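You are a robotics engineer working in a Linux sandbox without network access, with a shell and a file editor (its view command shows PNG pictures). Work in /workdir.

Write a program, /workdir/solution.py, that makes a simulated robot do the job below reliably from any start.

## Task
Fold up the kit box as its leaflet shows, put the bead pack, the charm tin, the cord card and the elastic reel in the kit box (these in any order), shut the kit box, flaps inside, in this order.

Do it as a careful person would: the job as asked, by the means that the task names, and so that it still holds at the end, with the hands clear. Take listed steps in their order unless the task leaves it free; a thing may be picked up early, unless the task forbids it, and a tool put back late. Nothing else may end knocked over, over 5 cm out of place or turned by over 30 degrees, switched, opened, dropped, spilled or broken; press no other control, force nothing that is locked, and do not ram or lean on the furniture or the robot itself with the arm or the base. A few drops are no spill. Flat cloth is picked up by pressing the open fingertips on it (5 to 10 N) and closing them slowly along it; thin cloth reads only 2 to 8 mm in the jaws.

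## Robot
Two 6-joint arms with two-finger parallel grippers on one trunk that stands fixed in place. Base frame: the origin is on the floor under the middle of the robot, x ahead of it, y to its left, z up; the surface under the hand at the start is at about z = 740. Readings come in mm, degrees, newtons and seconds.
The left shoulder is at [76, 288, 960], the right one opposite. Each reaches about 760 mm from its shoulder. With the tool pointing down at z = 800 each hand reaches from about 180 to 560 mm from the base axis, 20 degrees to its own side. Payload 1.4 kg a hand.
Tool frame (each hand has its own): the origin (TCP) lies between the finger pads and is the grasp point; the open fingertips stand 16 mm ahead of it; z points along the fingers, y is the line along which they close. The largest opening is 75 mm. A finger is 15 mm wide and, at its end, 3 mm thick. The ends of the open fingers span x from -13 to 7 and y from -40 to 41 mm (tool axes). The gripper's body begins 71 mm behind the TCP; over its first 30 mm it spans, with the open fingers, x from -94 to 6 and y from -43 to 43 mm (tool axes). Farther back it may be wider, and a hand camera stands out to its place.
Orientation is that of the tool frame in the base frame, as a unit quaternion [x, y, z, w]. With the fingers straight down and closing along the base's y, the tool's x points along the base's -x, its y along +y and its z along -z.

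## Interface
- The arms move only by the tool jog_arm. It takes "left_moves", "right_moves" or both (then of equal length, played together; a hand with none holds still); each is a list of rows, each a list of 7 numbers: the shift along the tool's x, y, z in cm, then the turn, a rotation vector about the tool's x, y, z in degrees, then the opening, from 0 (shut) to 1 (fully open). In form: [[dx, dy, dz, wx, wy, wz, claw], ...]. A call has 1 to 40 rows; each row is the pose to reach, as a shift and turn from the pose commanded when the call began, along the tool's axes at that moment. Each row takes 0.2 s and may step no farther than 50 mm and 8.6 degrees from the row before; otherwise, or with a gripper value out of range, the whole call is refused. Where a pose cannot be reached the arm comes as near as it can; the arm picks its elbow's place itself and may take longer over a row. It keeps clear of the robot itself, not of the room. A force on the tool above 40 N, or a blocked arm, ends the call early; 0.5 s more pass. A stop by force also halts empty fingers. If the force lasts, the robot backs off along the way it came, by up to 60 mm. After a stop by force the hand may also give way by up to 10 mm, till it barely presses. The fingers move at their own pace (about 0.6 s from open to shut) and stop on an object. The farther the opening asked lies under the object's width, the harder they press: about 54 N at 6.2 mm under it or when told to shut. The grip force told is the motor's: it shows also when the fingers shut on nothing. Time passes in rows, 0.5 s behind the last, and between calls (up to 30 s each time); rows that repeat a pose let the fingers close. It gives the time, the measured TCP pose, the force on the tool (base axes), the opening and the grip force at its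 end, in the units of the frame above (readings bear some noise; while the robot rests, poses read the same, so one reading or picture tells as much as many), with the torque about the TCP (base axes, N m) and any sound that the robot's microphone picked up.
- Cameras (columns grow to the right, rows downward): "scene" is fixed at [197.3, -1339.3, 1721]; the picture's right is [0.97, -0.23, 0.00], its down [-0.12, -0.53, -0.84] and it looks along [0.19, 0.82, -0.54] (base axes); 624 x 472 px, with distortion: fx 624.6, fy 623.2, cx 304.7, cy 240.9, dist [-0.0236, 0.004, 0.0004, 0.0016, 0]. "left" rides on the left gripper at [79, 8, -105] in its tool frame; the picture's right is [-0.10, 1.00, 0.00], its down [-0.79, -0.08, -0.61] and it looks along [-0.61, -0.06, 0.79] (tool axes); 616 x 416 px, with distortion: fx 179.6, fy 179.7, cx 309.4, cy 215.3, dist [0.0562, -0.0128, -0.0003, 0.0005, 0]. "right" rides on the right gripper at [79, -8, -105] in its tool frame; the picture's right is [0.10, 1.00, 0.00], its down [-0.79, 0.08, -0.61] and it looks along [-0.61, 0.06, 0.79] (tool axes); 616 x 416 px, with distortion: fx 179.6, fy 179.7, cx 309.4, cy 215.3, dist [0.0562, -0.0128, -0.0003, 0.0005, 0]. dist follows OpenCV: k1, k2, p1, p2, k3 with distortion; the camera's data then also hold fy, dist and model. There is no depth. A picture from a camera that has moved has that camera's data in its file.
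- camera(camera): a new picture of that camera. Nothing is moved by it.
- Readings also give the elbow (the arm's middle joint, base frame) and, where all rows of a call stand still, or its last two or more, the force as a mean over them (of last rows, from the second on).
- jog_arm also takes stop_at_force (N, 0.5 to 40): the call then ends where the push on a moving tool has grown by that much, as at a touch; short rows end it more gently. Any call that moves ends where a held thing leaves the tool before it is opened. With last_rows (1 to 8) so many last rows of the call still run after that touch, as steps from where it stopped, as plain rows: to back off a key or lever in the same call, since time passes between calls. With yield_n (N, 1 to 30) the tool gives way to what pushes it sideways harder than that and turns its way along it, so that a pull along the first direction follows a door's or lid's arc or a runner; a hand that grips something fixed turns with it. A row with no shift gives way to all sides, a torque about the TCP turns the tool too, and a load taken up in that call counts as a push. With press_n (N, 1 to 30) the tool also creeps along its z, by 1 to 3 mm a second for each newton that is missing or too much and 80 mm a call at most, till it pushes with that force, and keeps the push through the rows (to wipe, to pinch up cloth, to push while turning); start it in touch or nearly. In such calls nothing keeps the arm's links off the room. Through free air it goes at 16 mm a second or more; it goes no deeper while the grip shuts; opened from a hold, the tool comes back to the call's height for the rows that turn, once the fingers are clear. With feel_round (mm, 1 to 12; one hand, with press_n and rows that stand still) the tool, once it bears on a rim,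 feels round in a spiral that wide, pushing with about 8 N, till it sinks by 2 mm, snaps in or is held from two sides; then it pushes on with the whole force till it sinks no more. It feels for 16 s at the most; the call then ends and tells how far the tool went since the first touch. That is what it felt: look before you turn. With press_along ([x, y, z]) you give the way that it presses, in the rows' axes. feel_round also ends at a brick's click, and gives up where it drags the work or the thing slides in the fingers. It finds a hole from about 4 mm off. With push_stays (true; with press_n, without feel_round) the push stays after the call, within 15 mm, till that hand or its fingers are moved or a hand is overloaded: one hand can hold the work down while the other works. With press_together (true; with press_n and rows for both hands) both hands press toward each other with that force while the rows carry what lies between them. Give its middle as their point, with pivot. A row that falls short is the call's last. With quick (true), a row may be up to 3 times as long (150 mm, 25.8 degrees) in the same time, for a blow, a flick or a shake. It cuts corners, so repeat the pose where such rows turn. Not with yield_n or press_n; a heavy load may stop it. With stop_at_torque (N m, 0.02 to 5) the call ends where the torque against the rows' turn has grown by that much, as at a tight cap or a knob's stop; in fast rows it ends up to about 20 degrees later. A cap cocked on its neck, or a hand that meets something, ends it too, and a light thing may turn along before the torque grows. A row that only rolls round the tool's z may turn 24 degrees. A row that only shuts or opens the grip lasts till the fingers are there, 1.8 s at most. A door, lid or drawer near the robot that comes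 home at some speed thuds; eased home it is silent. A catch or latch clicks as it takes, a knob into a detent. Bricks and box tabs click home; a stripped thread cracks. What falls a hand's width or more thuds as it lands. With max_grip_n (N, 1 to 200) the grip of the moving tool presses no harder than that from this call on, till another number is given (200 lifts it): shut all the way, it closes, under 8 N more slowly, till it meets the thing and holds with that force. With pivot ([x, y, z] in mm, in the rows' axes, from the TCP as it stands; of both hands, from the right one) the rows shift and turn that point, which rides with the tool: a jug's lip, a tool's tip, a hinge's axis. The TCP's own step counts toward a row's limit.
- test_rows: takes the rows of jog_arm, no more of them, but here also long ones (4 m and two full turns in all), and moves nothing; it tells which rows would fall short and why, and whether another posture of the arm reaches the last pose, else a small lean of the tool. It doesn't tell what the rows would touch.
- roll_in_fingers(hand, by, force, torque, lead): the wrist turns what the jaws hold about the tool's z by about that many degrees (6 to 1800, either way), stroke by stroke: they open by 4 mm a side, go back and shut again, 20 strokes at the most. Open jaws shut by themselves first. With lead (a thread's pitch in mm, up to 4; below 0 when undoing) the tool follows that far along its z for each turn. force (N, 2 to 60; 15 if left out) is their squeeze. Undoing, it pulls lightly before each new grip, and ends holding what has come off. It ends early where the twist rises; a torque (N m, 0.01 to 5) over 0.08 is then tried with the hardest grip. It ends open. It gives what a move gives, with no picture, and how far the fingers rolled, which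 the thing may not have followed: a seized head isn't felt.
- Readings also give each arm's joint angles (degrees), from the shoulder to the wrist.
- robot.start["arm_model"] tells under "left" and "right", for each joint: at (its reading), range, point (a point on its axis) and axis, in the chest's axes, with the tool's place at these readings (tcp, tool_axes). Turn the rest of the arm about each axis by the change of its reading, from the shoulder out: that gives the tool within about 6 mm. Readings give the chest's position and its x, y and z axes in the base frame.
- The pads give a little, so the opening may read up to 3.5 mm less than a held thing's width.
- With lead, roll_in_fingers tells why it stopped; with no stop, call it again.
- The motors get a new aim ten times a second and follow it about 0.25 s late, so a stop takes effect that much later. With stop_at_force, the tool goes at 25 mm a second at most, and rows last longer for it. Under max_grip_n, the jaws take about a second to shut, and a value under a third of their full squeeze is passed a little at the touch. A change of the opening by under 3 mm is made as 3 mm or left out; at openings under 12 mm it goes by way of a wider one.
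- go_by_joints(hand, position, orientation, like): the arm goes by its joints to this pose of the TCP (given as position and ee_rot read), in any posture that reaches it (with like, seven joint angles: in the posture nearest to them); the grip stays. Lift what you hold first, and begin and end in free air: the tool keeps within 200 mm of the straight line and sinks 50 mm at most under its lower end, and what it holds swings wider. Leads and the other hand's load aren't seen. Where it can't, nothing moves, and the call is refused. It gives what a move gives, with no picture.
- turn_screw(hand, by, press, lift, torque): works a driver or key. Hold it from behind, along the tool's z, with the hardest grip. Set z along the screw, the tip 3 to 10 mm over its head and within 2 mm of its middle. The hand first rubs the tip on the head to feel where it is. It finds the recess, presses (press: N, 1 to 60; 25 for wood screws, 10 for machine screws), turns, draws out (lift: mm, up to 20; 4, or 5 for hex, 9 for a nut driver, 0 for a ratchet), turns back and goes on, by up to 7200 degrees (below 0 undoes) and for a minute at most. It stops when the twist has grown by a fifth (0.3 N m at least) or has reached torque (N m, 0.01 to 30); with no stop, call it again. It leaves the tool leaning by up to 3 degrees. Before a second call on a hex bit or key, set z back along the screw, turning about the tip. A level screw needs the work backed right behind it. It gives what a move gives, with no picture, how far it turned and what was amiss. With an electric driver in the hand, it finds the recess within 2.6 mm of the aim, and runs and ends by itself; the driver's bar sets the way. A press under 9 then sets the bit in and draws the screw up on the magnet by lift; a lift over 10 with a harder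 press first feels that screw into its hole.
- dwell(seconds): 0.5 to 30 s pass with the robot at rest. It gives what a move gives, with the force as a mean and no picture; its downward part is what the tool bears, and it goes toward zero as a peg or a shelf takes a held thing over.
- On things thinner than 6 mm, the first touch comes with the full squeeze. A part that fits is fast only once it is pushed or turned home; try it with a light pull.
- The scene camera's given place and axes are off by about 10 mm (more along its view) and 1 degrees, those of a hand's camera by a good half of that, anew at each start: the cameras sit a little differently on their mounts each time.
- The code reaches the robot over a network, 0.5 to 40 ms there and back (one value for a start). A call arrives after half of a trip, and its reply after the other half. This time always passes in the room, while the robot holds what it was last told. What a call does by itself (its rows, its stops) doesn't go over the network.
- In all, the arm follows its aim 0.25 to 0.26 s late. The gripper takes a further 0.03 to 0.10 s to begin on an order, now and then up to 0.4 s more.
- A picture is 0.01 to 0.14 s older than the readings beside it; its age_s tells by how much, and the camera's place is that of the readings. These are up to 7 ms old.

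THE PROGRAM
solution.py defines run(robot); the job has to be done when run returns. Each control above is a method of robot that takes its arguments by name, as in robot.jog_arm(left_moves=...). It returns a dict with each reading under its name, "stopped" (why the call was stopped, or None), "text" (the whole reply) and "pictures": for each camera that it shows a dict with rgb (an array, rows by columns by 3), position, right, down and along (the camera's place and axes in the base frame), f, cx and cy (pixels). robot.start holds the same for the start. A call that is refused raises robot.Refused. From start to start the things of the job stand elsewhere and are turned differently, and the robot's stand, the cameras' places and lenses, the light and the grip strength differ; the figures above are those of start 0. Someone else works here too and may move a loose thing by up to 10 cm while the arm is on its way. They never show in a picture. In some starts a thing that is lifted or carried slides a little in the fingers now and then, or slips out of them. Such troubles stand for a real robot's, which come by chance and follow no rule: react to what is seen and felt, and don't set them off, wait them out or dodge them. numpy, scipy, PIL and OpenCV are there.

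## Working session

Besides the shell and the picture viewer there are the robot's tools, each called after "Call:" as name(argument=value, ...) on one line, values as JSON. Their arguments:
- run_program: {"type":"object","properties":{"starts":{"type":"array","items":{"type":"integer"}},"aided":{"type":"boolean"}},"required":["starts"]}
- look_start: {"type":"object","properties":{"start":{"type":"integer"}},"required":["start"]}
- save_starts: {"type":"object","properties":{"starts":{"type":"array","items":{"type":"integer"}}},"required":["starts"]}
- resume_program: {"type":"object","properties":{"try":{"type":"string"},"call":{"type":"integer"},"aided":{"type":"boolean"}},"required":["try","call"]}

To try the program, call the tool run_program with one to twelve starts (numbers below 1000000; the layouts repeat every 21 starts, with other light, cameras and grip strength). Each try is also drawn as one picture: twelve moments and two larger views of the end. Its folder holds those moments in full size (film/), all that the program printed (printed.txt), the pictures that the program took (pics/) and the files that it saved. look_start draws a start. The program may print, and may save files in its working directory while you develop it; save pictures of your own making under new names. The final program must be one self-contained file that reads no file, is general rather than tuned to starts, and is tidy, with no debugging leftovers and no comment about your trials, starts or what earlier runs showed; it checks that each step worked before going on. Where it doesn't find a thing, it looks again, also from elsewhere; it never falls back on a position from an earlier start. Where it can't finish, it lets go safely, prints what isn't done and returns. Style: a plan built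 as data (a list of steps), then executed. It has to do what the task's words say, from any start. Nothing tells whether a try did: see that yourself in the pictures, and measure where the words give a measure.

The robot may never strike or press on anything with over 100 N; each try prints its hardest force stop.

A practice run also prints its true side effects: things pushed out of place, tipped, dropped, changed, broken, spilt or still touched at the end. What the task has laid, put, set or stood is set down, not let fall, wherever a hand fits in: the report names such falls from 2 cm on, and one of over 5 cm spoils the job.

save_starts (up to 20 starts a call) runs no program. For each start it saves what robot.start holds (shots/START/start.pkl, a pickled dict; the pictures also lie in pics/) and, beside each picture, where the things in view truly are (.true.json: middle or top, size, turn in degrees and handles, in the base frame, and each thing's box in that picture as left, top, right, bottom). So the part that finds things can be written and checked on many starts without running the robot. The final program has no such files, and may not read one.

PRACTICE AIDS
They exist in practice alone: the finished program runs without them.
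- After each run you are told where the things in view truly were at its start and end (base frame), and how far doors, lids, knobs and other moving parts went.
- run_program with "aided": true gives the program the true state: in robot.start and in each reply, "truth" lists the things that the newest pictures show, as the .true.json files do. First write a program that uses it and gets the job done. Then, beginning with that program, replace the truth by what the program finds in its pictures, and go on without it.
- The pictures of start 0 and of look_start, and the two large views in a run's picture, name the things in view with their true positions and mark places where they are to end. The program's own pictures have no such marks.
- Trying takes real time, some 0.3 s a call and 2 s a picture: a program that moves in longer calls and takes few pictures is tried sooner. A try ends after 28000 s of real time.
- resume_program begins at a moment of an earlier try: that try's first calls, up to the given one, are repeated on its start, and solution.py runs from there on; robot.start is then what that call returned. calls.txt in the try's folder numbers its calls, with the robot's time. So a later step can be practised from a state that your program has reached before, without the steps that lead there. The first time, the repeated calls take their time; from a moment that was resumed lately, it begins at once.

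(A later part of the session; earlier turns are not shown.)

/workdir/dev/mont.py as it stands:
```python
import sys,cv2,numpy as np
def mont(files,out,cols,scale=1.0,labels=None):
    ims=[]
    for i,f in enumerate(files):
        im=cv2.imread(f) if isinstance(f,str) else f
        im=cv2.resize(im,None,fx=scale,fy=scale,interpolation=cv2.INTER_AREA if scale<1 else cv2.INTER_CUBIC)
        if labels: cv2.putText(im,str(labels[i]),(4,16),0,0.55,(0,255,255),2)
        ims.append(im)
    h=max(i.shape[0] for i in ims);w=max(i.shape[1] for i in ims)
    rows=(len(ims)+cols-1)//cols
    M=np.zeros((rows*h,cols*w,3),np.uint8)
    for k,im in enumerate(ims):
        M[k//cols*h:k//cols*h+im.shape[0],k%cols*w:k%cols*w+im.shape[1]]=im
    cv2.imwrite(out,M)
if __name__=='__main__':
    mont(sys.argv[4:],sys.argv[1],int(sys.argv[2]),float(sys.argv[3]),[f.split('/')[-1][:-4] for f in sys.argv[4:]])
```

View /workdir/v/a.png

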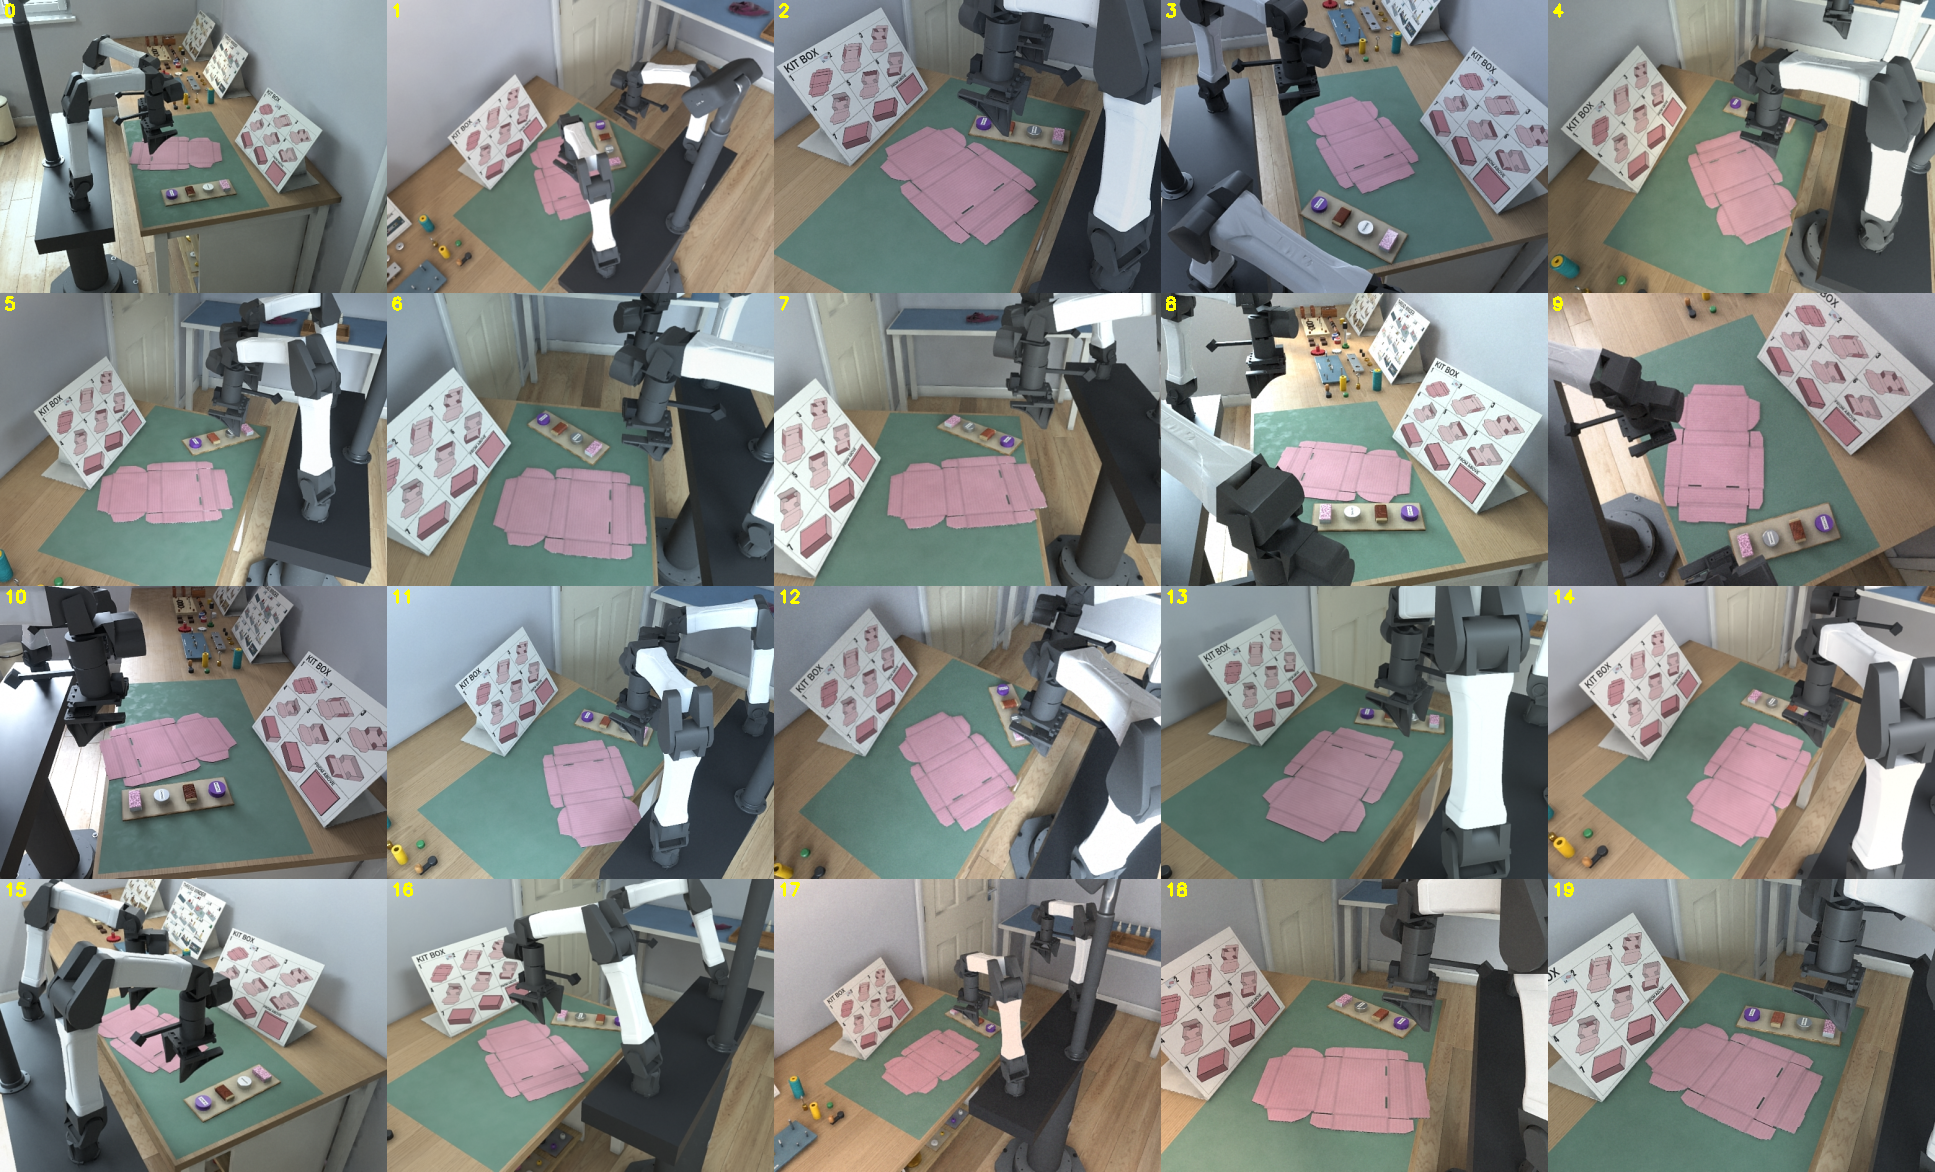

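View /workdir/v/b.png

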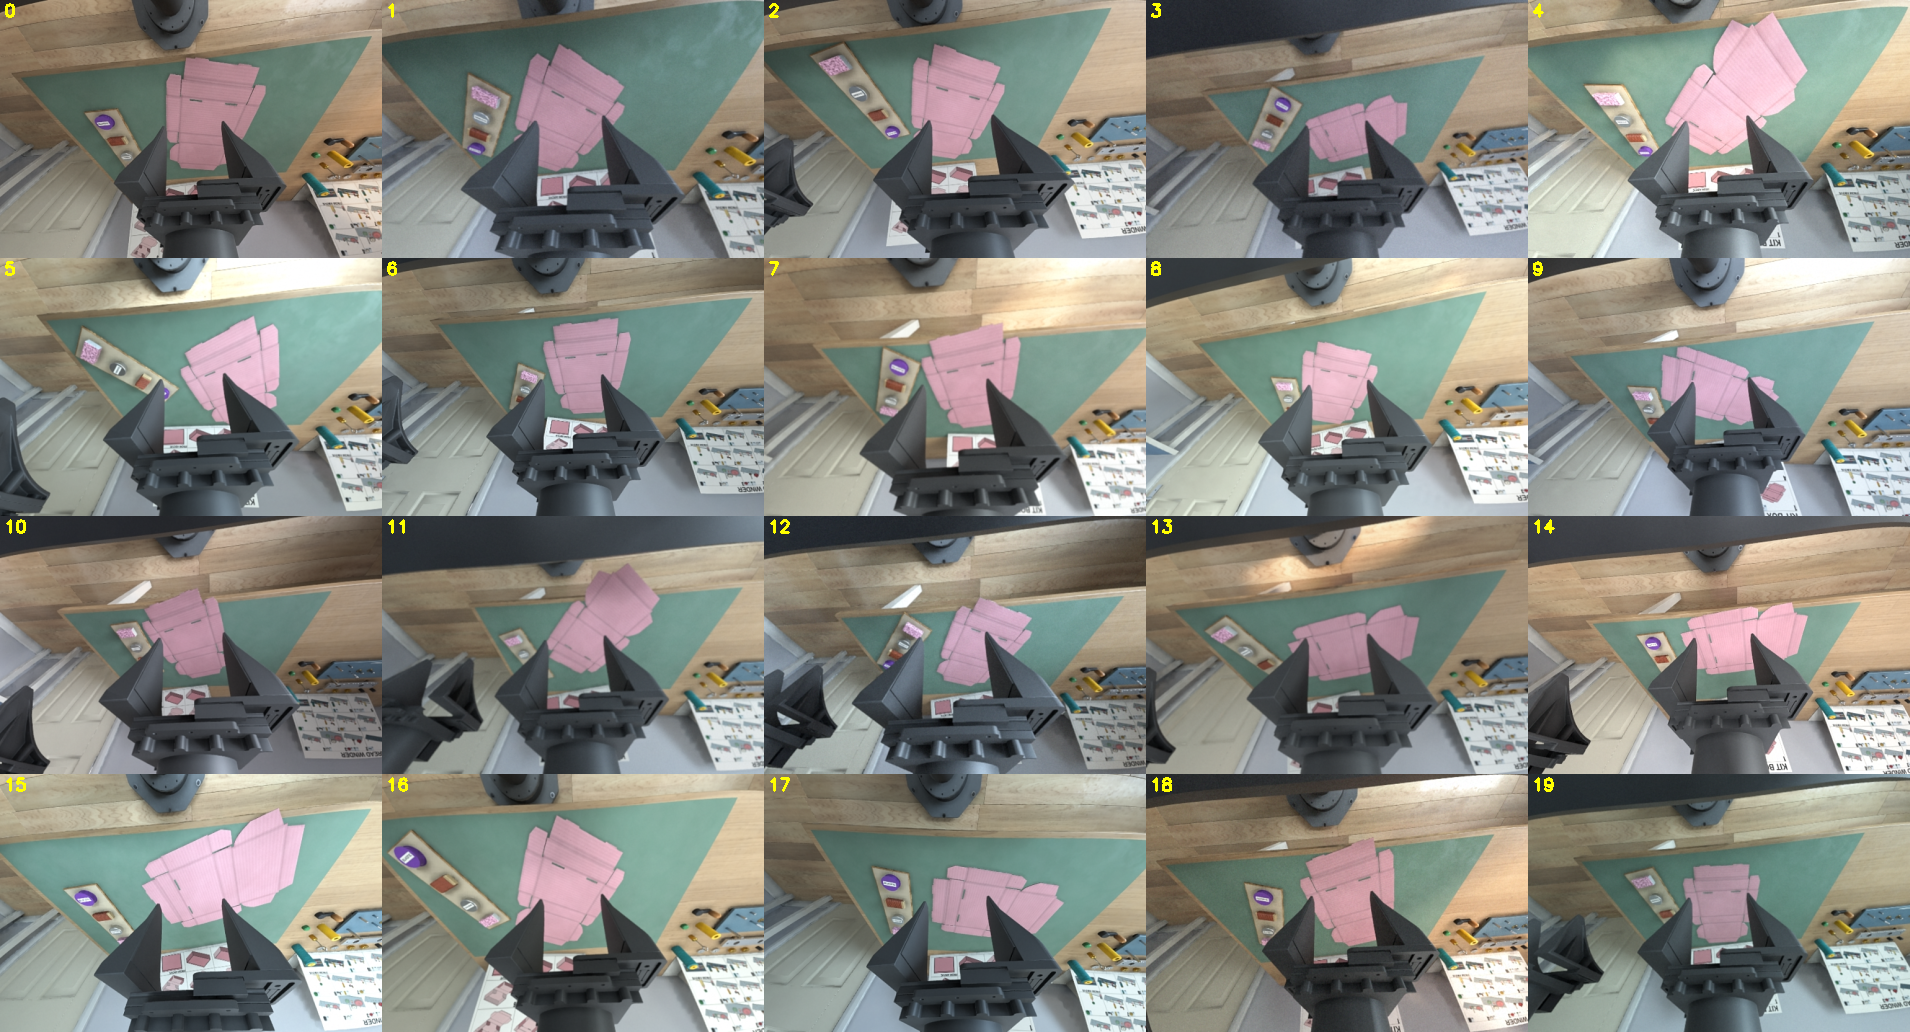

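View /workdir/v/b.png

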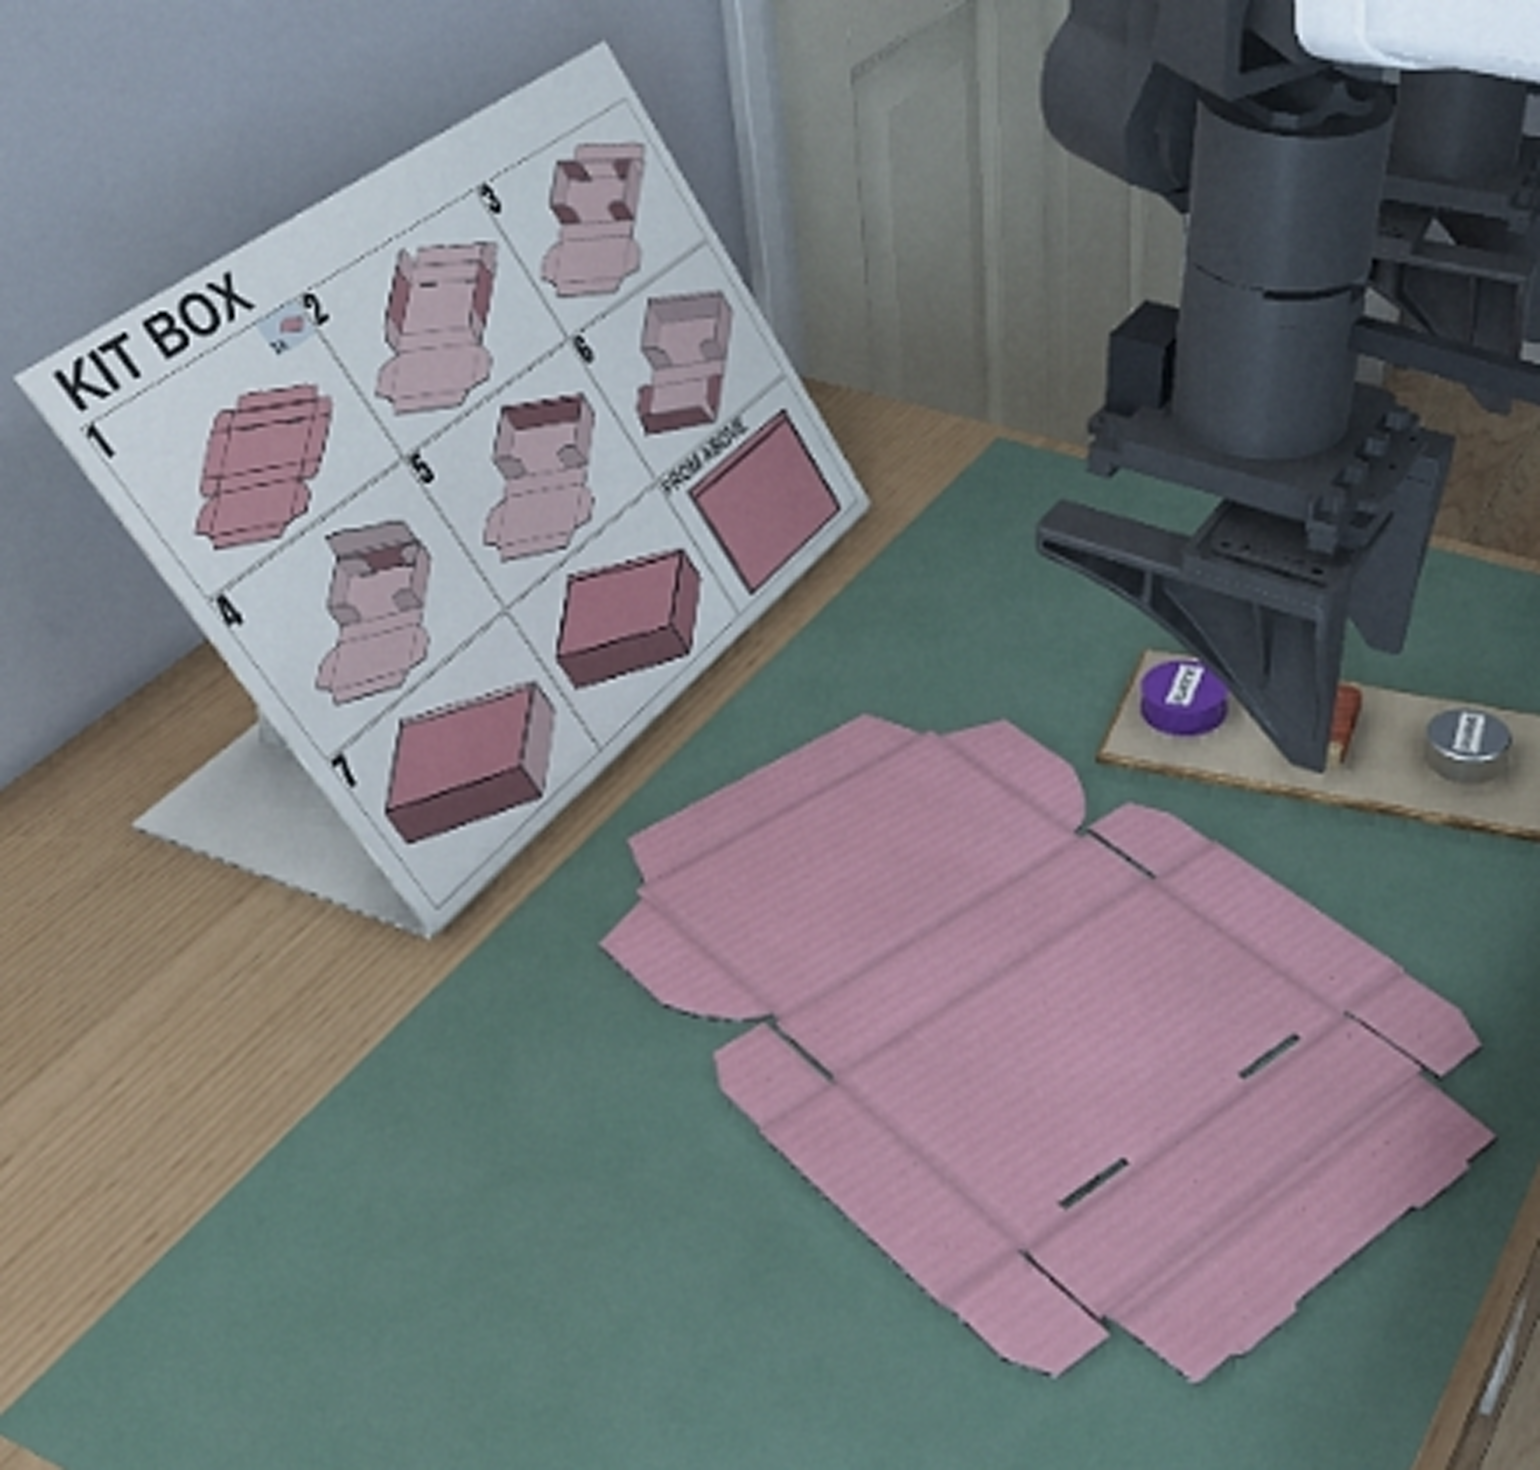

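```bash
cd /workdir; cat > dev/lib0.py <<'E'
import numpy as np, cv2, time, pickle
from scipy.spatial.transform import Rotation as Rot
np.set_printoptions(precision=1,suppress=True,linewidth=200)
def unit(v):
    v=np.asarray(v,float); return v/np.linalg.norm(v)
def rv(axis,deg): return Rot.from_rotvec(unit(axis)*np.radians(deg)).as_matrix()
def pose(R,p):
    T=np.eye(4);T[:3,:3]=R;T[:3,3]=p;return T
def inv(T): return pose(T[:3,:3].T,-T[:3,:3].T@T[:3,3])
def frame(z,x):
    z=unit(z);x=np.asarray(x,float);x=unit(x-z*(x@z));return np.column_stack([x,np.cross(z,x),z])
def rotvec(R): return np.degrees(Rot.from_matrix(R).as_rotvec())
def between(A,B,s): return pose(A[:3,:3]@Rot.from_rotvec(np.radians(rotvec(A[:3,:3].T@B[:3,:3]))*s).as_matrix(),A[:3,3]*(1-s)+B[:3,3]*s)
def read(r,h): return pose(Rot.from_quat(r[h+'_ee_rot']).as_matrix(),r[h+'_position'])
class Rig:
    def __init__(s,robot):
        s.robot=robot;s.r=robot.start;s.cmd={h:read(s.r,h) for h in('left','right')};s.claw={h:s.r[h+'_finger_gap']/75 for h in s.cmd}
        s.claw={h:min(1,c) for h,c in s.claw.items()}
    def at(s,h): return read(s.r,h)
    def go(s,mm=30,deg=7,hold=0,claw={},opt={},**goals):
        n=1
        for h,T in goals.items():
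            D=inv(s.cmd[h])@T
            n=max(n,int(np.ceil(max(np.linalg.norm(D[:3,3])/mm,np.linalg.norm(rotvec(D[:3,:3]))/deg))))
        P={h:[between(s.cmd[h],T,min(1,(i+1)/n)) for i in range(n+hold)] for h,T in goals.items()}
        s.claw.update(claw)
        return s.play(P,opt)
    def play(s,P,opt={}):
        n=len(next(iter(P.values())))
        for a in range(0,n,40):
            kw={}
            for h,L in P.items():
                I=inv(s.cmd[h]);rows=[]
                for T in L[a:a+40]:
                    D=I@T;rows.append([*map(float,D[:3,3]/10),*map(float,rotvec(D[:3,:3])),float(s.claw[h])])
                kw[h+'_moves']=rows;s.cmd[h]=L[a:a+40][-1]
            s.r=s.robot.jog_arm(**kw,**opt)
            if s.r['stopped']: print('STOPPED',s.r['stopped']);break
        return s.r
    def show(s,h):
        T=s.at(h);C=s.cmd[h]
        print(h,'t',s.r['clock'],'pos',T[:3,3],'err',T[:3,3]-C[:3,3],'rot err',rotvec(T[:3,:3]@C[:3,:3].T),'F',s.r[h+'_wrist_force'],'q',s.r[h+'_joint angles'])
E
cat > dev/e1.py <<'E'
def run(robot):
    g=Rig(robot);print([a for a in dir(robot) if not a.startswith('_')])
    t=time.time()
    r=g.go(left=pose(frame([0,0,-1],[-1,0,0]),[400,130,900]),right=pose(frame([0,0,-1],[-1,0,0]),[380,-200,900]))
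    print(r['text'],list(r),list(r['pictures']),time.time()-t);g.show('left');g.show('right')
    t=time.time();r=robot.camera(camera='left');print(r['text'],list(r),time.time()-t)
    robot.camera(camera='right')
    r=g.go(left=pose(frame([0.5,0,-1],[-1,0,0]),[520,130,900]));g.show('left');robot.camera(camera='left')
    r=g.go(left=pose(frame([0,0,-1],[1,-0.0,0])@rv([0,0,1],100),[420,130,900]));g.show('left');robot.camera(camera='left')
    r=g.go(left=pose(frame([0,0,-1],[-1,0,0]),[400,200,900]));g.show('left')
    # right hand looks at the leaflet
    r=g.go(right=pose(frame([0.7,0,-0.7],[0,0,1])@rv([0,0,1],0),[600,-60,900]) if 0 else pose(frame([0.2,0.0,-1],[-1,0,0]),[560,-60,860]));g.show('right');robot.camera(camera='right')
    r=g.go(right=pose(frame([0,0,-1],[-1,0,0]),[400,-200,900]))
    # touch
    r=g.go(right=pose(frame([0,0,-1],[-1,0,0]),[400,-70,790]),claw={'right':0});g.show('right');robot.camera(camera='right');robot.camera(camera='left')
    r=g.go(right=pose(frame([0,0,-1],[-1,0,0]),[400,-70,735]),mm=5,opt=dict(stop_at_force=6));g.show('right');print(r['text']);robot.camera(camera='right')
    r=robot.jog_arm(right_moves=[[0,0,0,0,0,0,0]]*3);print(r['text'])
    r=robot.jog_arm(right_moves=[[0,0,-3,0,0,0,0]]*3);print(r['text'])
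    r=robot.test_rows(right_moves=[[-40,0,-3,0,0,0,0]]);print(r)
    r=robot.dwell(seconds=1);print(r['text'])
    robot.camera(camera='scene')
E
cat dev/lib0.py dev/e1.py > solution.py
```

```text
(no output)
```

Call:
run_program(starts=[2], aided=true)

```text
start 2: the program ran to its end; ended at 21 s after 21 calls; force stops 0; side effects: none; picture: runs/003_start2/film.png
truly, at the start (base frame, mm): kit box middle [410.0, 123.0, 741.0], turned -111.0 degrees; bead pack middle [255.0, -155.0, 754.0], turned -80.0 degrees; kit box inside top [411.0, 122.0, 743.0], turned -111.0 degrees; charm tin middle [324.0, -143.0, 754.0], turned -80.0 degrees; cord card middle [398.0, -129.0, 754.0], turned -80.0 degrees; elastic reel middle [472.0, -116.0, 754.0], turned -80.0 degrees; beige goods board middle [363.0, -136.0, 743.0], turned -80.0 degrees; kit box wall top middle [306.0, 163.0, 741.0], turned to -0.0 degrees (shut 90.0, open 0.0); kit box front wall middle [330.0, 154.0, 741.0], turned to -0.0 degrees (shut 90.0, open 0.0); kit box inner wall middle [284.0, 172.0, 741.0], turned to 0.0 degrees (shut 90.0, open 0.0); kit box right front ear middle [285.0, 45.0, 741.0], turned to -0.0 degrees (shut 90.0, open 0.0); kit box right side middle [367.0, 13.0, 741.0], turned to 0.0 degrees (shut 90.0, open 0.0); kit box left front ear middle [370.0, 265.0, 741.0], turned to -0.0 degrees (shut 90.0, open 0.0); kit box right back ear middle [446.0, -18.0, 741.0], turned to 0.0 degrees (shut 90.0, open 0.0); kit box left side middle [452.0, 233.0, 741.0], turned to 0.0 degrees (shut 90.0, open 0.0); kit box back wall middle [490.0, 92.0, 741.0], turned to -0.0 degrees (shut 90.0, open 0.0)
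truly, at the end (base frame, mm): kit box middle [410.0, 123.0, 741.0], turned -111.0 degrees; bead pack middle [255.0, -155.0, 754.0], turned -80.0 degrees; kit box inside top [411.0, 122.0, 743.0], turned -111.0 degrees; charm tin middle [324.0, -143.0, 754.0], turned -80.0 degrees; cord card middle [395.0, -130.0, 754.0], turned -89.0 degrees; elastic reel middle [472.0, -116.0, 754.0], turned -80.0 degrees; beige goods board middle [364.0, -136.0, 743.0], turned -80.0 degrees; kit box right side middle [367.0, 13.0, 741.0], turned to 0.0 degrees (shut 90.0, open 0.0); kit box right back ear middle [446.0, -18.0, 741.0], turned to 0.0 degrees (shut 90.0, open 0.0); kit box right front ear middle [285.0, 45.0, 741.0], turned to -0.0 degrees (shut 90.0, open 0.0); kit box left side middle [452.0, 233.0, 741.0], turned to 0.0 degrees (shut 90.0, open 0.0); kit box left front ear middle [370.0, 265.0, 741.0], turned to -0.0 degrees (shut 90.0, open 0.0); kit box front wall middle [330.0, 154.0, 741.0], turned to -0.0 degrees (shut 90.0, open 0.0); kit box right lid wing middle [528.0, -39.0, 741.0], turned to 0.0 degrees (shut 90.0, open 0.0); kit box wall top middle [306.0, 163.0, 741.0], turned to -0.0 degrees (shut 90.0, open 0.0); kit box inner wall middle [284.0, 172.0, 741.0], turned to 0.0 degrees (shut 90.0, open 0.0)
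truly, parts that move: kit box wall top turns from 90 (shut) to 0 (open) degrees: -0 at the start, -0 to -0 on the way, -0 at the end; kit box front wall turns from 90 (shut) to 0 (open) degrees: -0 at the start, -0 to -0 on the way, -0 at the end; kit box inner wall turns from 90 (shut) to 0 (open) degrees: 0 at the start, 0 to 0 on the way, 0 at the end; kit box right front ear turns from 90 (shut) to 0 (open) degrees: -0 at the start, -0 to -0 on the way, -0 at the end; kit box right side turns from 90 (shut) to 0 (open) degrees: 0 at the start, 0 to 0 on the way, 0 at the end; kit box left front ear turns from 90 (shut) to 0 (open) degrees: -0 at the start, -0 to -0 on the way, -0 at the end; kit box right back ear turns from 90 (shut) to 0 (open) degrees: 0 at the start, 0 to 0 on the way, 0 at the end; kit box left side turns from 90 (shut) to 0 (open) degrees: 0 at the start, 0 to 0 on the way, 0 at the end
0], 'pivot': [375.0, 33.0, 741.0], 'now': 0.0, 'shut_open': [90.0, 0.0]}, {'name': 'kit box right back ear', 'centre': [446.0, -18.0, 741.0], 'handles': [[465.0, -20.0, 741.0]], 'moves': 'turns', 'axis': [-0.36, -0.93, 0.0], 'pivot': [423.0, -10.0, 741.0], 'now': 0.0, 'shut_open': [90.0, 0.0]}, {'name': 'kit box right front ear', 'centre': [285.0, 45.0, 741.0], 'handles': [[267.0, 56.0, 741.0]], 'moves': 'turns', 'axis': [0.36, 0.93, 0.0], 'pivot': [310.0, 34.0, 741.0], 'now': -0.0, 'shut_open': [90.0, 0.0]}, {'name': 'kit box left side', 'centre': [452.0, 233.0, 741.0], 'moves': 'turns', 'axis': [0.93, -0.36, 0.0], 'pivot': [444.0, 213.0, 741.0], 'now': 0.0, 'shut_open': [90.0, 0.0]}, {'name': 'kit box left front ear', 'centre': [370.0, 265.0, 741.0], 'handles': [[348.0, 264.0, 741.0]], 'moves': 'turns', 'axis': [0.36, 0.93, 0.0], 'pivot': [396.0, 256.0, 741.0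], 'now': -0.0, 'shut_open': [90.0, 0.0]}, {'name': 'kit box front wall', 'centre': [330.0, 154.0, 741.0], 'moves': 'turns', 'axis': [0.36, 0.93, 0.0], 'pivot': [350.0, 146.0, 741.0], 'now': -0.0, 'shut_open': [90.0, 0.0]}, {'name': 'kit box right lid wing', 'centre': [528.0, -39.0, 741.0], 'handles': [[533.0, -53.0, 741.0]], 'moves': 'turns', 'axis': [-0.93, 0.36, 0.0], 'pivot': [532.0, -23.0, 741.0], 'now': 0.0, 'shut_open': [90.0, 0.0]}, {'name': 'kit box wall top', 'centre': [306.0, 163.0, 741.0], 'moves': 'turns', 'axis': [0.36, 0.93, 0.0], 'pivot': [310.0, 162.0, 741.0], 'now': -0.0, 'shut_open': [90.0, 0.0]}, {'name': 'kit box inner wall', 'centre': [284.0, 172.0, 741.0], 'handles': [[271.0, 176.0, 741.0]], 'moves': 'turns', 'axis': [0.36, 0.93, 0.0], 'pivot': [303.0, 164.0, 741.0], 'now': 0.0, 'shut_open': [90.0, 0.0]}], 'pictures': {}}
clock: 21.5
left_position: [401.4, 199.6, 900.9]
left_ee_rot: [-0.002, 1.0, 0.004, 0.002]
left_wrist_force: [-0.4, -1.3, 0.2]
left_mean force: [-0.04, -0.1, -0.04]
left_torque: [0.01, -0.01, 0.0]
left_finger_gap: 75.1
left_grasp_force: 0.1
left_joint angles: [14.8, 29.5, 0.0, 85.3, 65.0, 90.4, 15.0]
left_elbow: [204.9, 261.9, 1190.0]
right_position: [359.5, -98.4, 787.4]
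right_ee_rot: [0.001, 1.0, 0.004, -0.022]
right_wrist_force: [-0.3, -0.6, -2.1]
right_mean force: [-0.62, -0.26, -2.12]
right_torque: [0.05, -0.03, 0.0]
right_finger_gap: 0.0
right_grasp_force: 38.7
right_joint angles: [29.7, 40.8, 0.0, 95.1, 46.0, 88.3, 29.8]
right_elbow: [227.1, -204.9, 1159.9]
chest position: [0.1, 0.0, 960.3]
chest axes: [[1.0, 0.0, 0.0], [0.0, 1.0, 0.0], [0.0, 0.0, 1.0]]
```

```bash
cd /workdir; ls runs/003_start2 runs/003_start2/pics; cat runs/003_start2/calls.txt | cut -c1-200; cut -c1-420 runs/003_start2/printed.txt | grep -v -E '^(left_|chest)' | head -120; python3 dev/mont.py v/a.png 3 1 runs/003_start2/pics/*.png
```

```text
runs/003_start2:
calls.txt
film
film.png
pics
printed.txt
solution.py

runs/003_start2/pics:
000_left.json
000_left.png
000_right.json
000_right.png
000_scene.json
000_scene.png
002_left.json
002_left.png
003_right.json
003_right.png
005_left.json
005_left.png
008_left.json
008_left.png
011_right.json
011_right.png
015_right.json
015_right.png
016_left.json
016_left.png
018_right.json
018_right.png
024_scene.json
024_scene.png
1 1.6 s jog_arm
2 1.6 s camera
3 1.6 s camera
4 2.9 s jog_arm
5 2.9 s camera
6 6.0 s jog_arm
7 6.0 s camera
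8 8.9 s jog_arm
9 10.8 s jog_arm
10 10.8 s camera
11 13.0 s jog_arm
12 14.7 s jog_arm
13 14.7 s camera
14 14.7 s camera
15 17.7 s jog_arm
16 17.7 s camera
17 18.8 s jog_arm
18 19.9 s jog_arm
19 19.9 s test_rows
20 21.5 s dwell
21 21.5 s camera
['Refused', 'start']
clock: 1.6
right_position: [376.9, -198.9, 901.3]
right_ee_rot: [0.001, 1.0, 0.002, -0.003]
right_wrist_force: [-5.9, -1.3, -0.8]
right_torque: [-0.01, 0.03, -0.02]
right_finger_gap: 75.1
right_grasp_force: 0.0
right_joint angles: [15.5, 24.8, 0.0, 92.4, 63.2, 89.8, 15.6]
right_elbow: [186.2, -265.0, 1199.8]
left joints allow a turn about the tool's z of: [150.0, -90.0]
right joints allow a turn about the tool's z of: [100.0, -140.0]
left t 1.6 pos [397.4 129.7 904.3] err [-2.6 -0.3  4.3] rot err [ 0.5  0.  -0. ] F [-8.9, 3.0, -0.4] q [24.3, 34.2, 0.0, 77.3, 68.7, 90.4, 24.2]
right t 1.6 pos [ 376.9 -198.9  901.3] err [-3.1  1.1  1.3] rot err [ 0.2  0.3 -0.1] F [-5.9, -1.3, -0.8] q [15.5, 24.8, 0.0, 92.4, 63.2, 89.8, 15.6]
taken ['stopped', 'text', 'taken', 'truth', 'pictures'] 1.1522891521453857
left t 2.9 pos [515.7 124.6 905.3] err [-4.3 -5.4  5.3] rot err [-0.6  0.3 -0. ] F [-9.2, 3.4, -1.2] q [22.4, 36.0, 0.0, 75.1, 44.3, 99.2, 20.4]
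left t 6.0 pos [420.8 129.1 896.5] err [ 0.8 -0.9 -3.5] rot err [ 0.4  0.  -0.6] F [0.8, -0.3, 0.0] q [19.3, 28.3, 0.0, 88.2, 63.7, 90.4, 98.8]
left t 8.9 pos [401.7 199.5 901.2] err [ 1.7 -0.5  1.2] rot err [ 0.3 -0.2  0.3] F [3.8, -2.1, 1.4] q [14.7, 29.5, 0.0, 85.3, 65.0, 90.4, 15.0]
right t 10.8 pos [525.  -89.4 875.8] err [-35.  -29.4  15.8] rot err [0.8 1.2 0.2] F [-3.4, -2.2, 1.0] q [23.5, 70.0, 0.0, 17.7, 82.8, 93.3, 23.2]
right t 14.7 pos [ 359.6 -102.8  807.6] err [-40.4 -32.8  17.6] rot err [-0.2  2.1 -0.1] F [-5.6, -3.9, 1.6] q [29.5, 38.1, 0.0, 94.5, 49.3, 89.1, 29.5]
STOPPED stopped in row 11 (right hand): the force on the tool changed by as much as was asked; the commanded pose now lies on the row's line, as far along as the tool got
right t 17.7 pos [362.8 -95.8 763.5] err [-37.2 -25.8  28.5] rot err [ 1.1  1.6 -0.1] F [-0.6, 0.3, -0.6] q [29.8, 43.6, 0.0, 96.2, 41.0, 88.3, 29.8]
clock: 17.7
right_position: [362.8, -95.8, 763.5]
right_ee_rot: [0.001, 1.0, 0.01, -0.014]
right_wrist_force: [-0.6, 0.3, -0.6]
right_torque: [-0.02, -0.08, 0.0]
right_finger_gap: 0.0
right_grasp_force: 39.4
right_joint angles: [29.8, 43.6, 0.0, 96.2, 41.0, 88.3, 29.8]
right_elbow: [235.1, -200.0, 1151.1]
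right joints allow a turn about the tool's z of: [90.0, -150.0]
stopped in row 11 (right hand): the force on the tool changed by as much as was asked; the commanded pose now lies on the row's line, as far along as the tool got
clock: 18.8
right_position: [362.6, -95.4, 763.5]
right_ee_rot: [0.0, 1.0, 0.01, -0.014]
right_wrist_force: [-0.3, -0.2, -0.4]
right_mean force: [-0.08, -0.01, -0.33]
right_torque: [0.03, -0.07, -0.01]
right_finger_gap: 0.0
right_grasp_force: 40.1
right_joint angles: [29.8, 43.6, 0.0, 96.2, 41.0, 88.3, 29.9]
right_elbow: [234.9, -198.8, 1151.0]
right joints allow a turn about the tool's z of: [90.0, -150.0]
clock: 19.9
right_position: [359.3, -98.4, 787.2]
right_ee_rot: [0.001, 1.0, 0.004, -0.023]
right_wrist_force: [-0.2, 0.0, -2.2]
right_mean force: [-0.45, -0.04, -3.26]
right_torque: [0.01, -0.02, -0.05]
right_finger_gap: 0.0
right_grasp_force: 39.8
right_joint angles: [29.7, 40.8, 0.0, 95.1, 46.0, 88.3, 29.8]
right_elbow: [227.1, -204.9, 1159.9]
right joints allow a turn about the tool's z of: [90.0, -150.0]
{'stopped': None, 'text': 'right hand would fall short: row 1 (row 1: joint 4 at its end (1 is at the shoulder); short by 264.0 mm and 0.0 degrees; no clear posture reaches the last pose from here)', 'right hand would fall short': 'row 1 (row 1: joint 4 at its end (1 is at the shoulder); short by 264.0 mm and 0.0 degrees; no clear posture reaches the last pose from here)', 'truth': [{'name': 'kit box', 'centre': [410
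clock: 21.5
right_position: [359.5, -98.4, 787.4]
right_ee_rot: [0.001, 1.0, 0.004, -0.022]
right_wrist_force: [-0.3, -0.6, -2.1]
right_mean force: [-0.62, -0.26, -2.12]
right_torque: [0.05, -0.03, 0.0]
right_finger_gap: 0.0
right_grasp_force: 38.7
right_joint angles: [29.7, 40.8, 0.0, 95.1, 46.0, 88.3, 29.8]
right_elbow: [227.1, -204.9, 1159.9]
```

View /workdir/v/a.png

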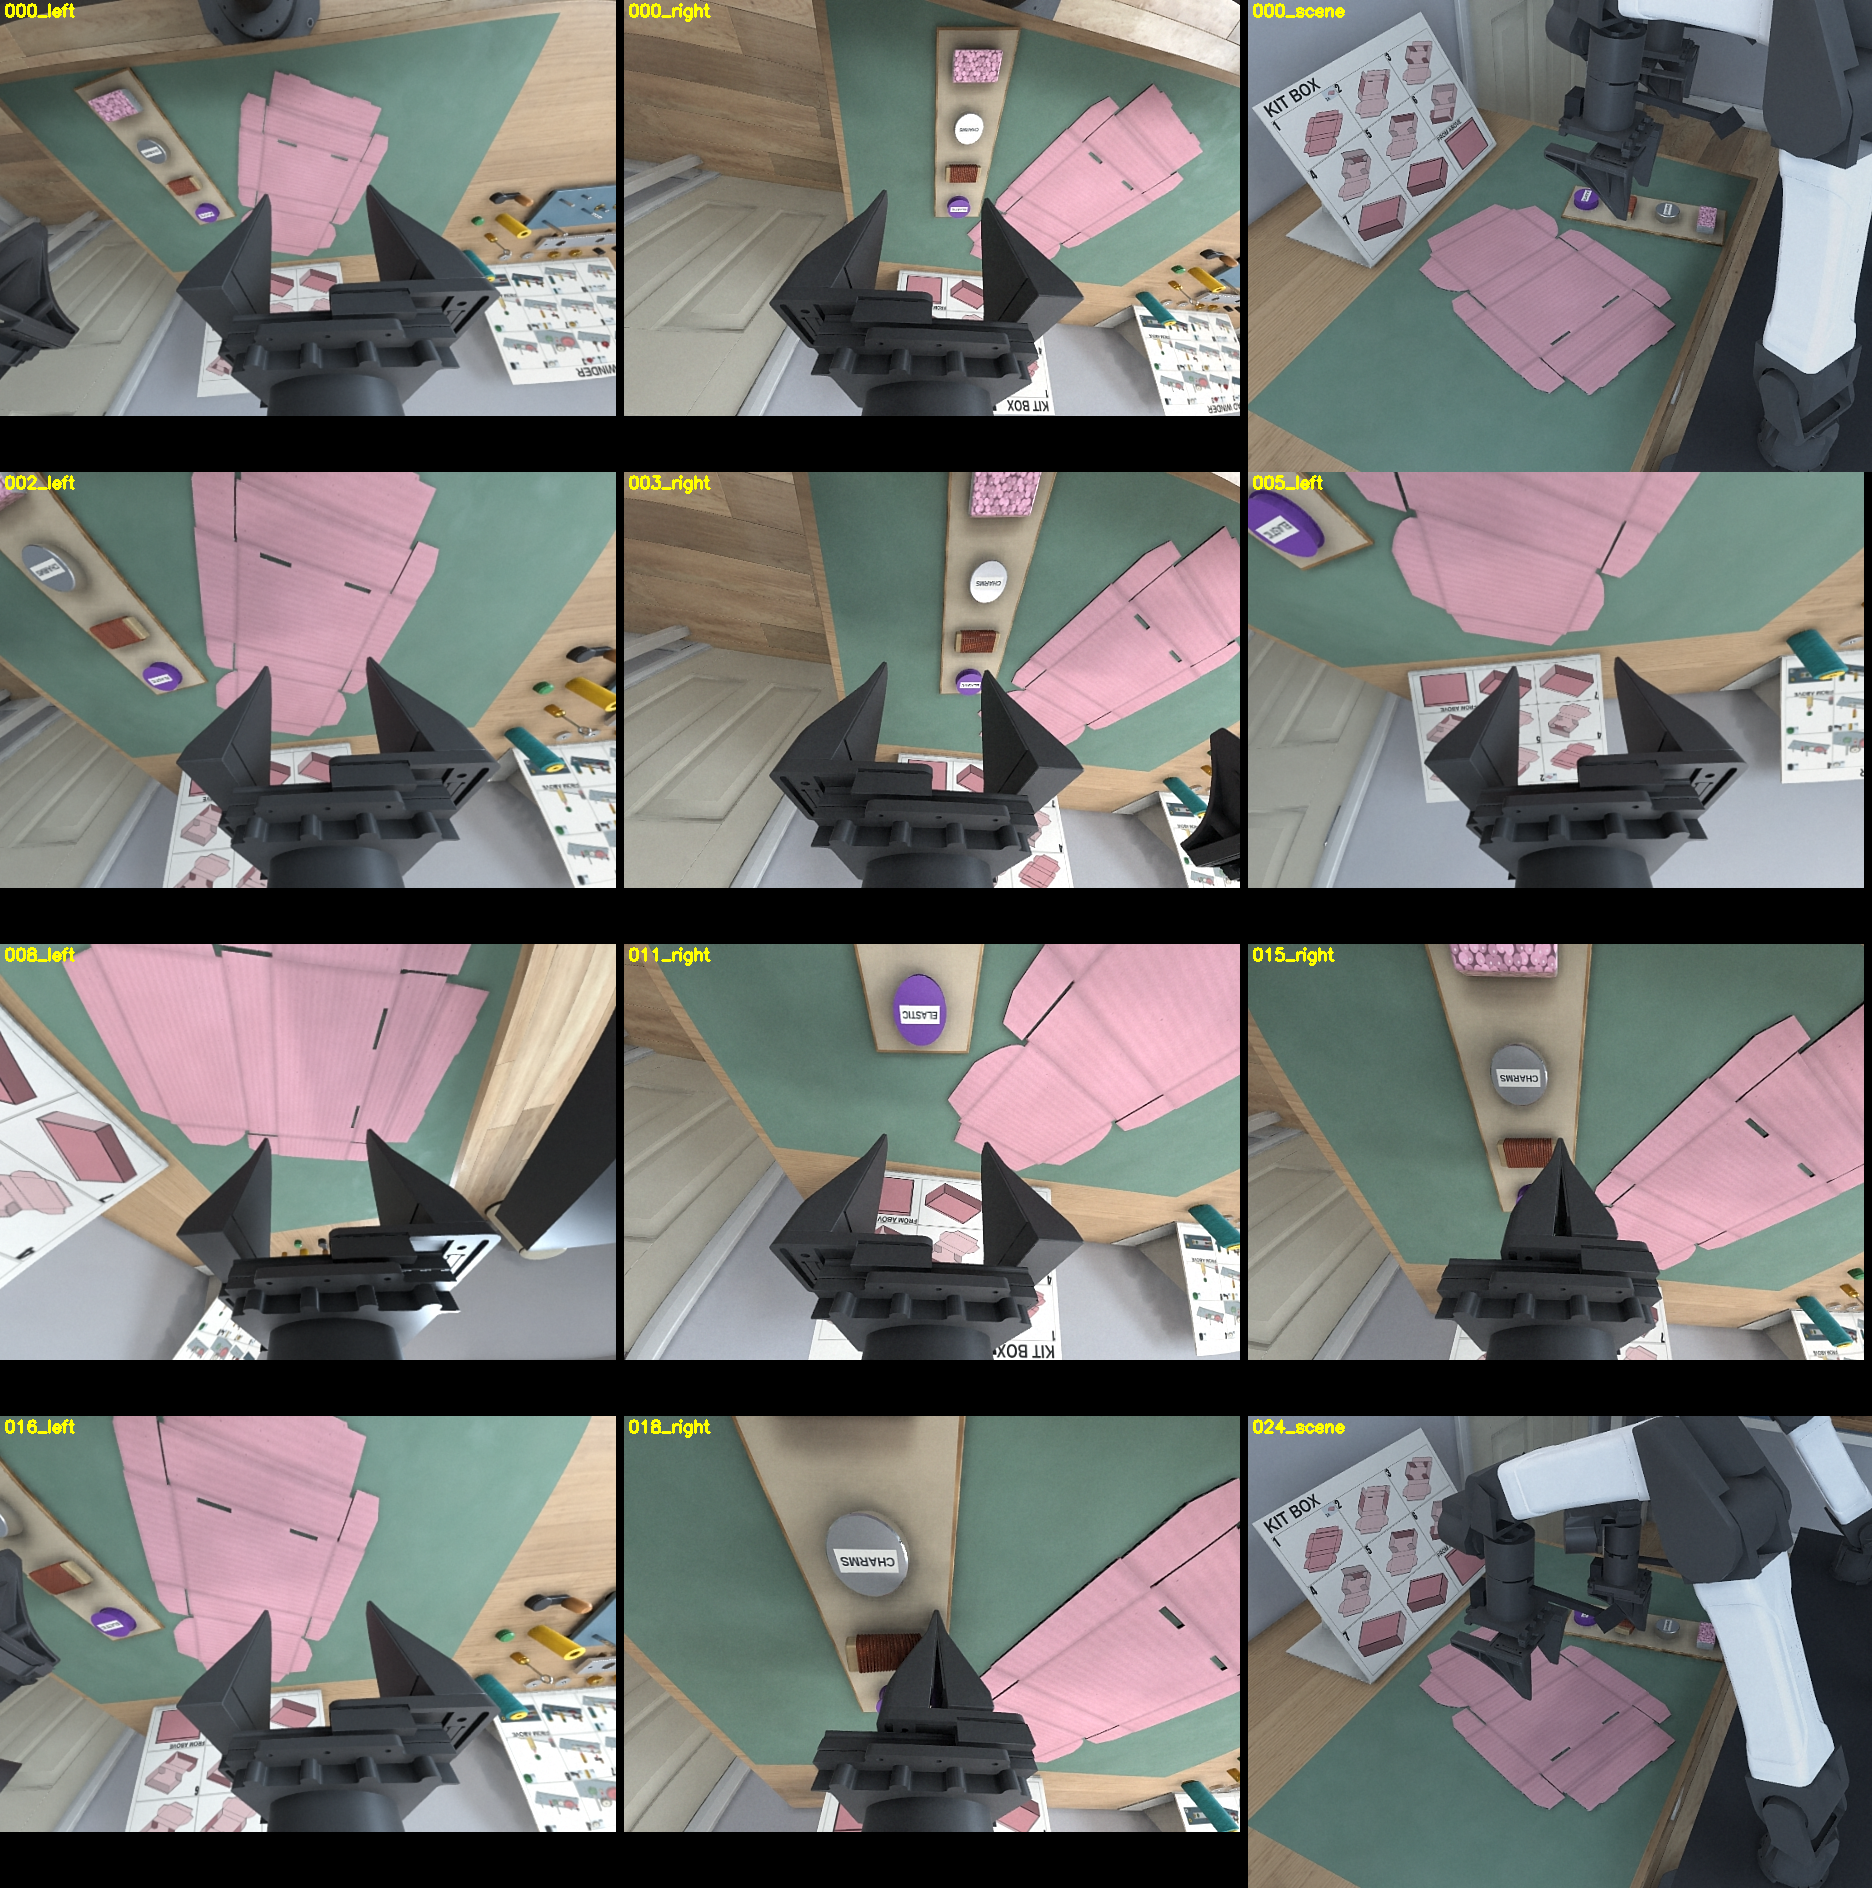

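```bash
cd /workdir; cat > dev/rect.py <<'E'
import sys,json;sys.path.insert(0,'dev')
from lib0 import *
from scipy.optimize import least_squares
def load(f):
    c=json.load(open(f[:-4]+'.json'));c['rgb']=cv2.imread(f)[...,::-1].copy();return c
def camT(c): return pose(np.column_stack([c['right'],c['down'],c['along']]),c['position'])
def proj(c,T,P):
    X=(P-T[:3,3])@T[:3,:3];x=X[...,0]/X[...,2];y=X[...,1]/X[...,2];k1,k2,p1,p2,k3=c['dist'];r=x*x+y*y;d=1+k1*r+k2*r*r+k3*r**3
    return np.stack([c['f']*(x*d+2*p1*x*y+p2*(r+2*x*x))+c['cx'],c['fy']*(y*d+p1*(r+2*y*y)+2*p2*x*y)+c['cy']],-1)
def rect(c,T,s=3,z=2):
    X,Y=np.meshgrid(np.arange(-160,160,1/s),np.arange(280,-180,-1/s));uv=proj(c,T,np.stack([X,Y,0*X+z],-1)).astype('f4')
    return cv2.remap(c['rgb'],uv[...,0],uv[...,1],cv2.INTER_CUBIC)
if __name__=='__main__':
    B=pose(rv([0,0,1],-111),[410,123,740]);out=[]
    for f in ['runs/003_start2/pics/000_scene.png','runs/003_start2/pics/002_left.png']:
        c=load(f);im=rect(c,inv(B)@camT(c),2.5)
        out.append(im[...,::-1])
    cv2.imwrite('v/a.png',np.hstack(out))
E
python3 dev/rect.py
```

```text
(no output)
```

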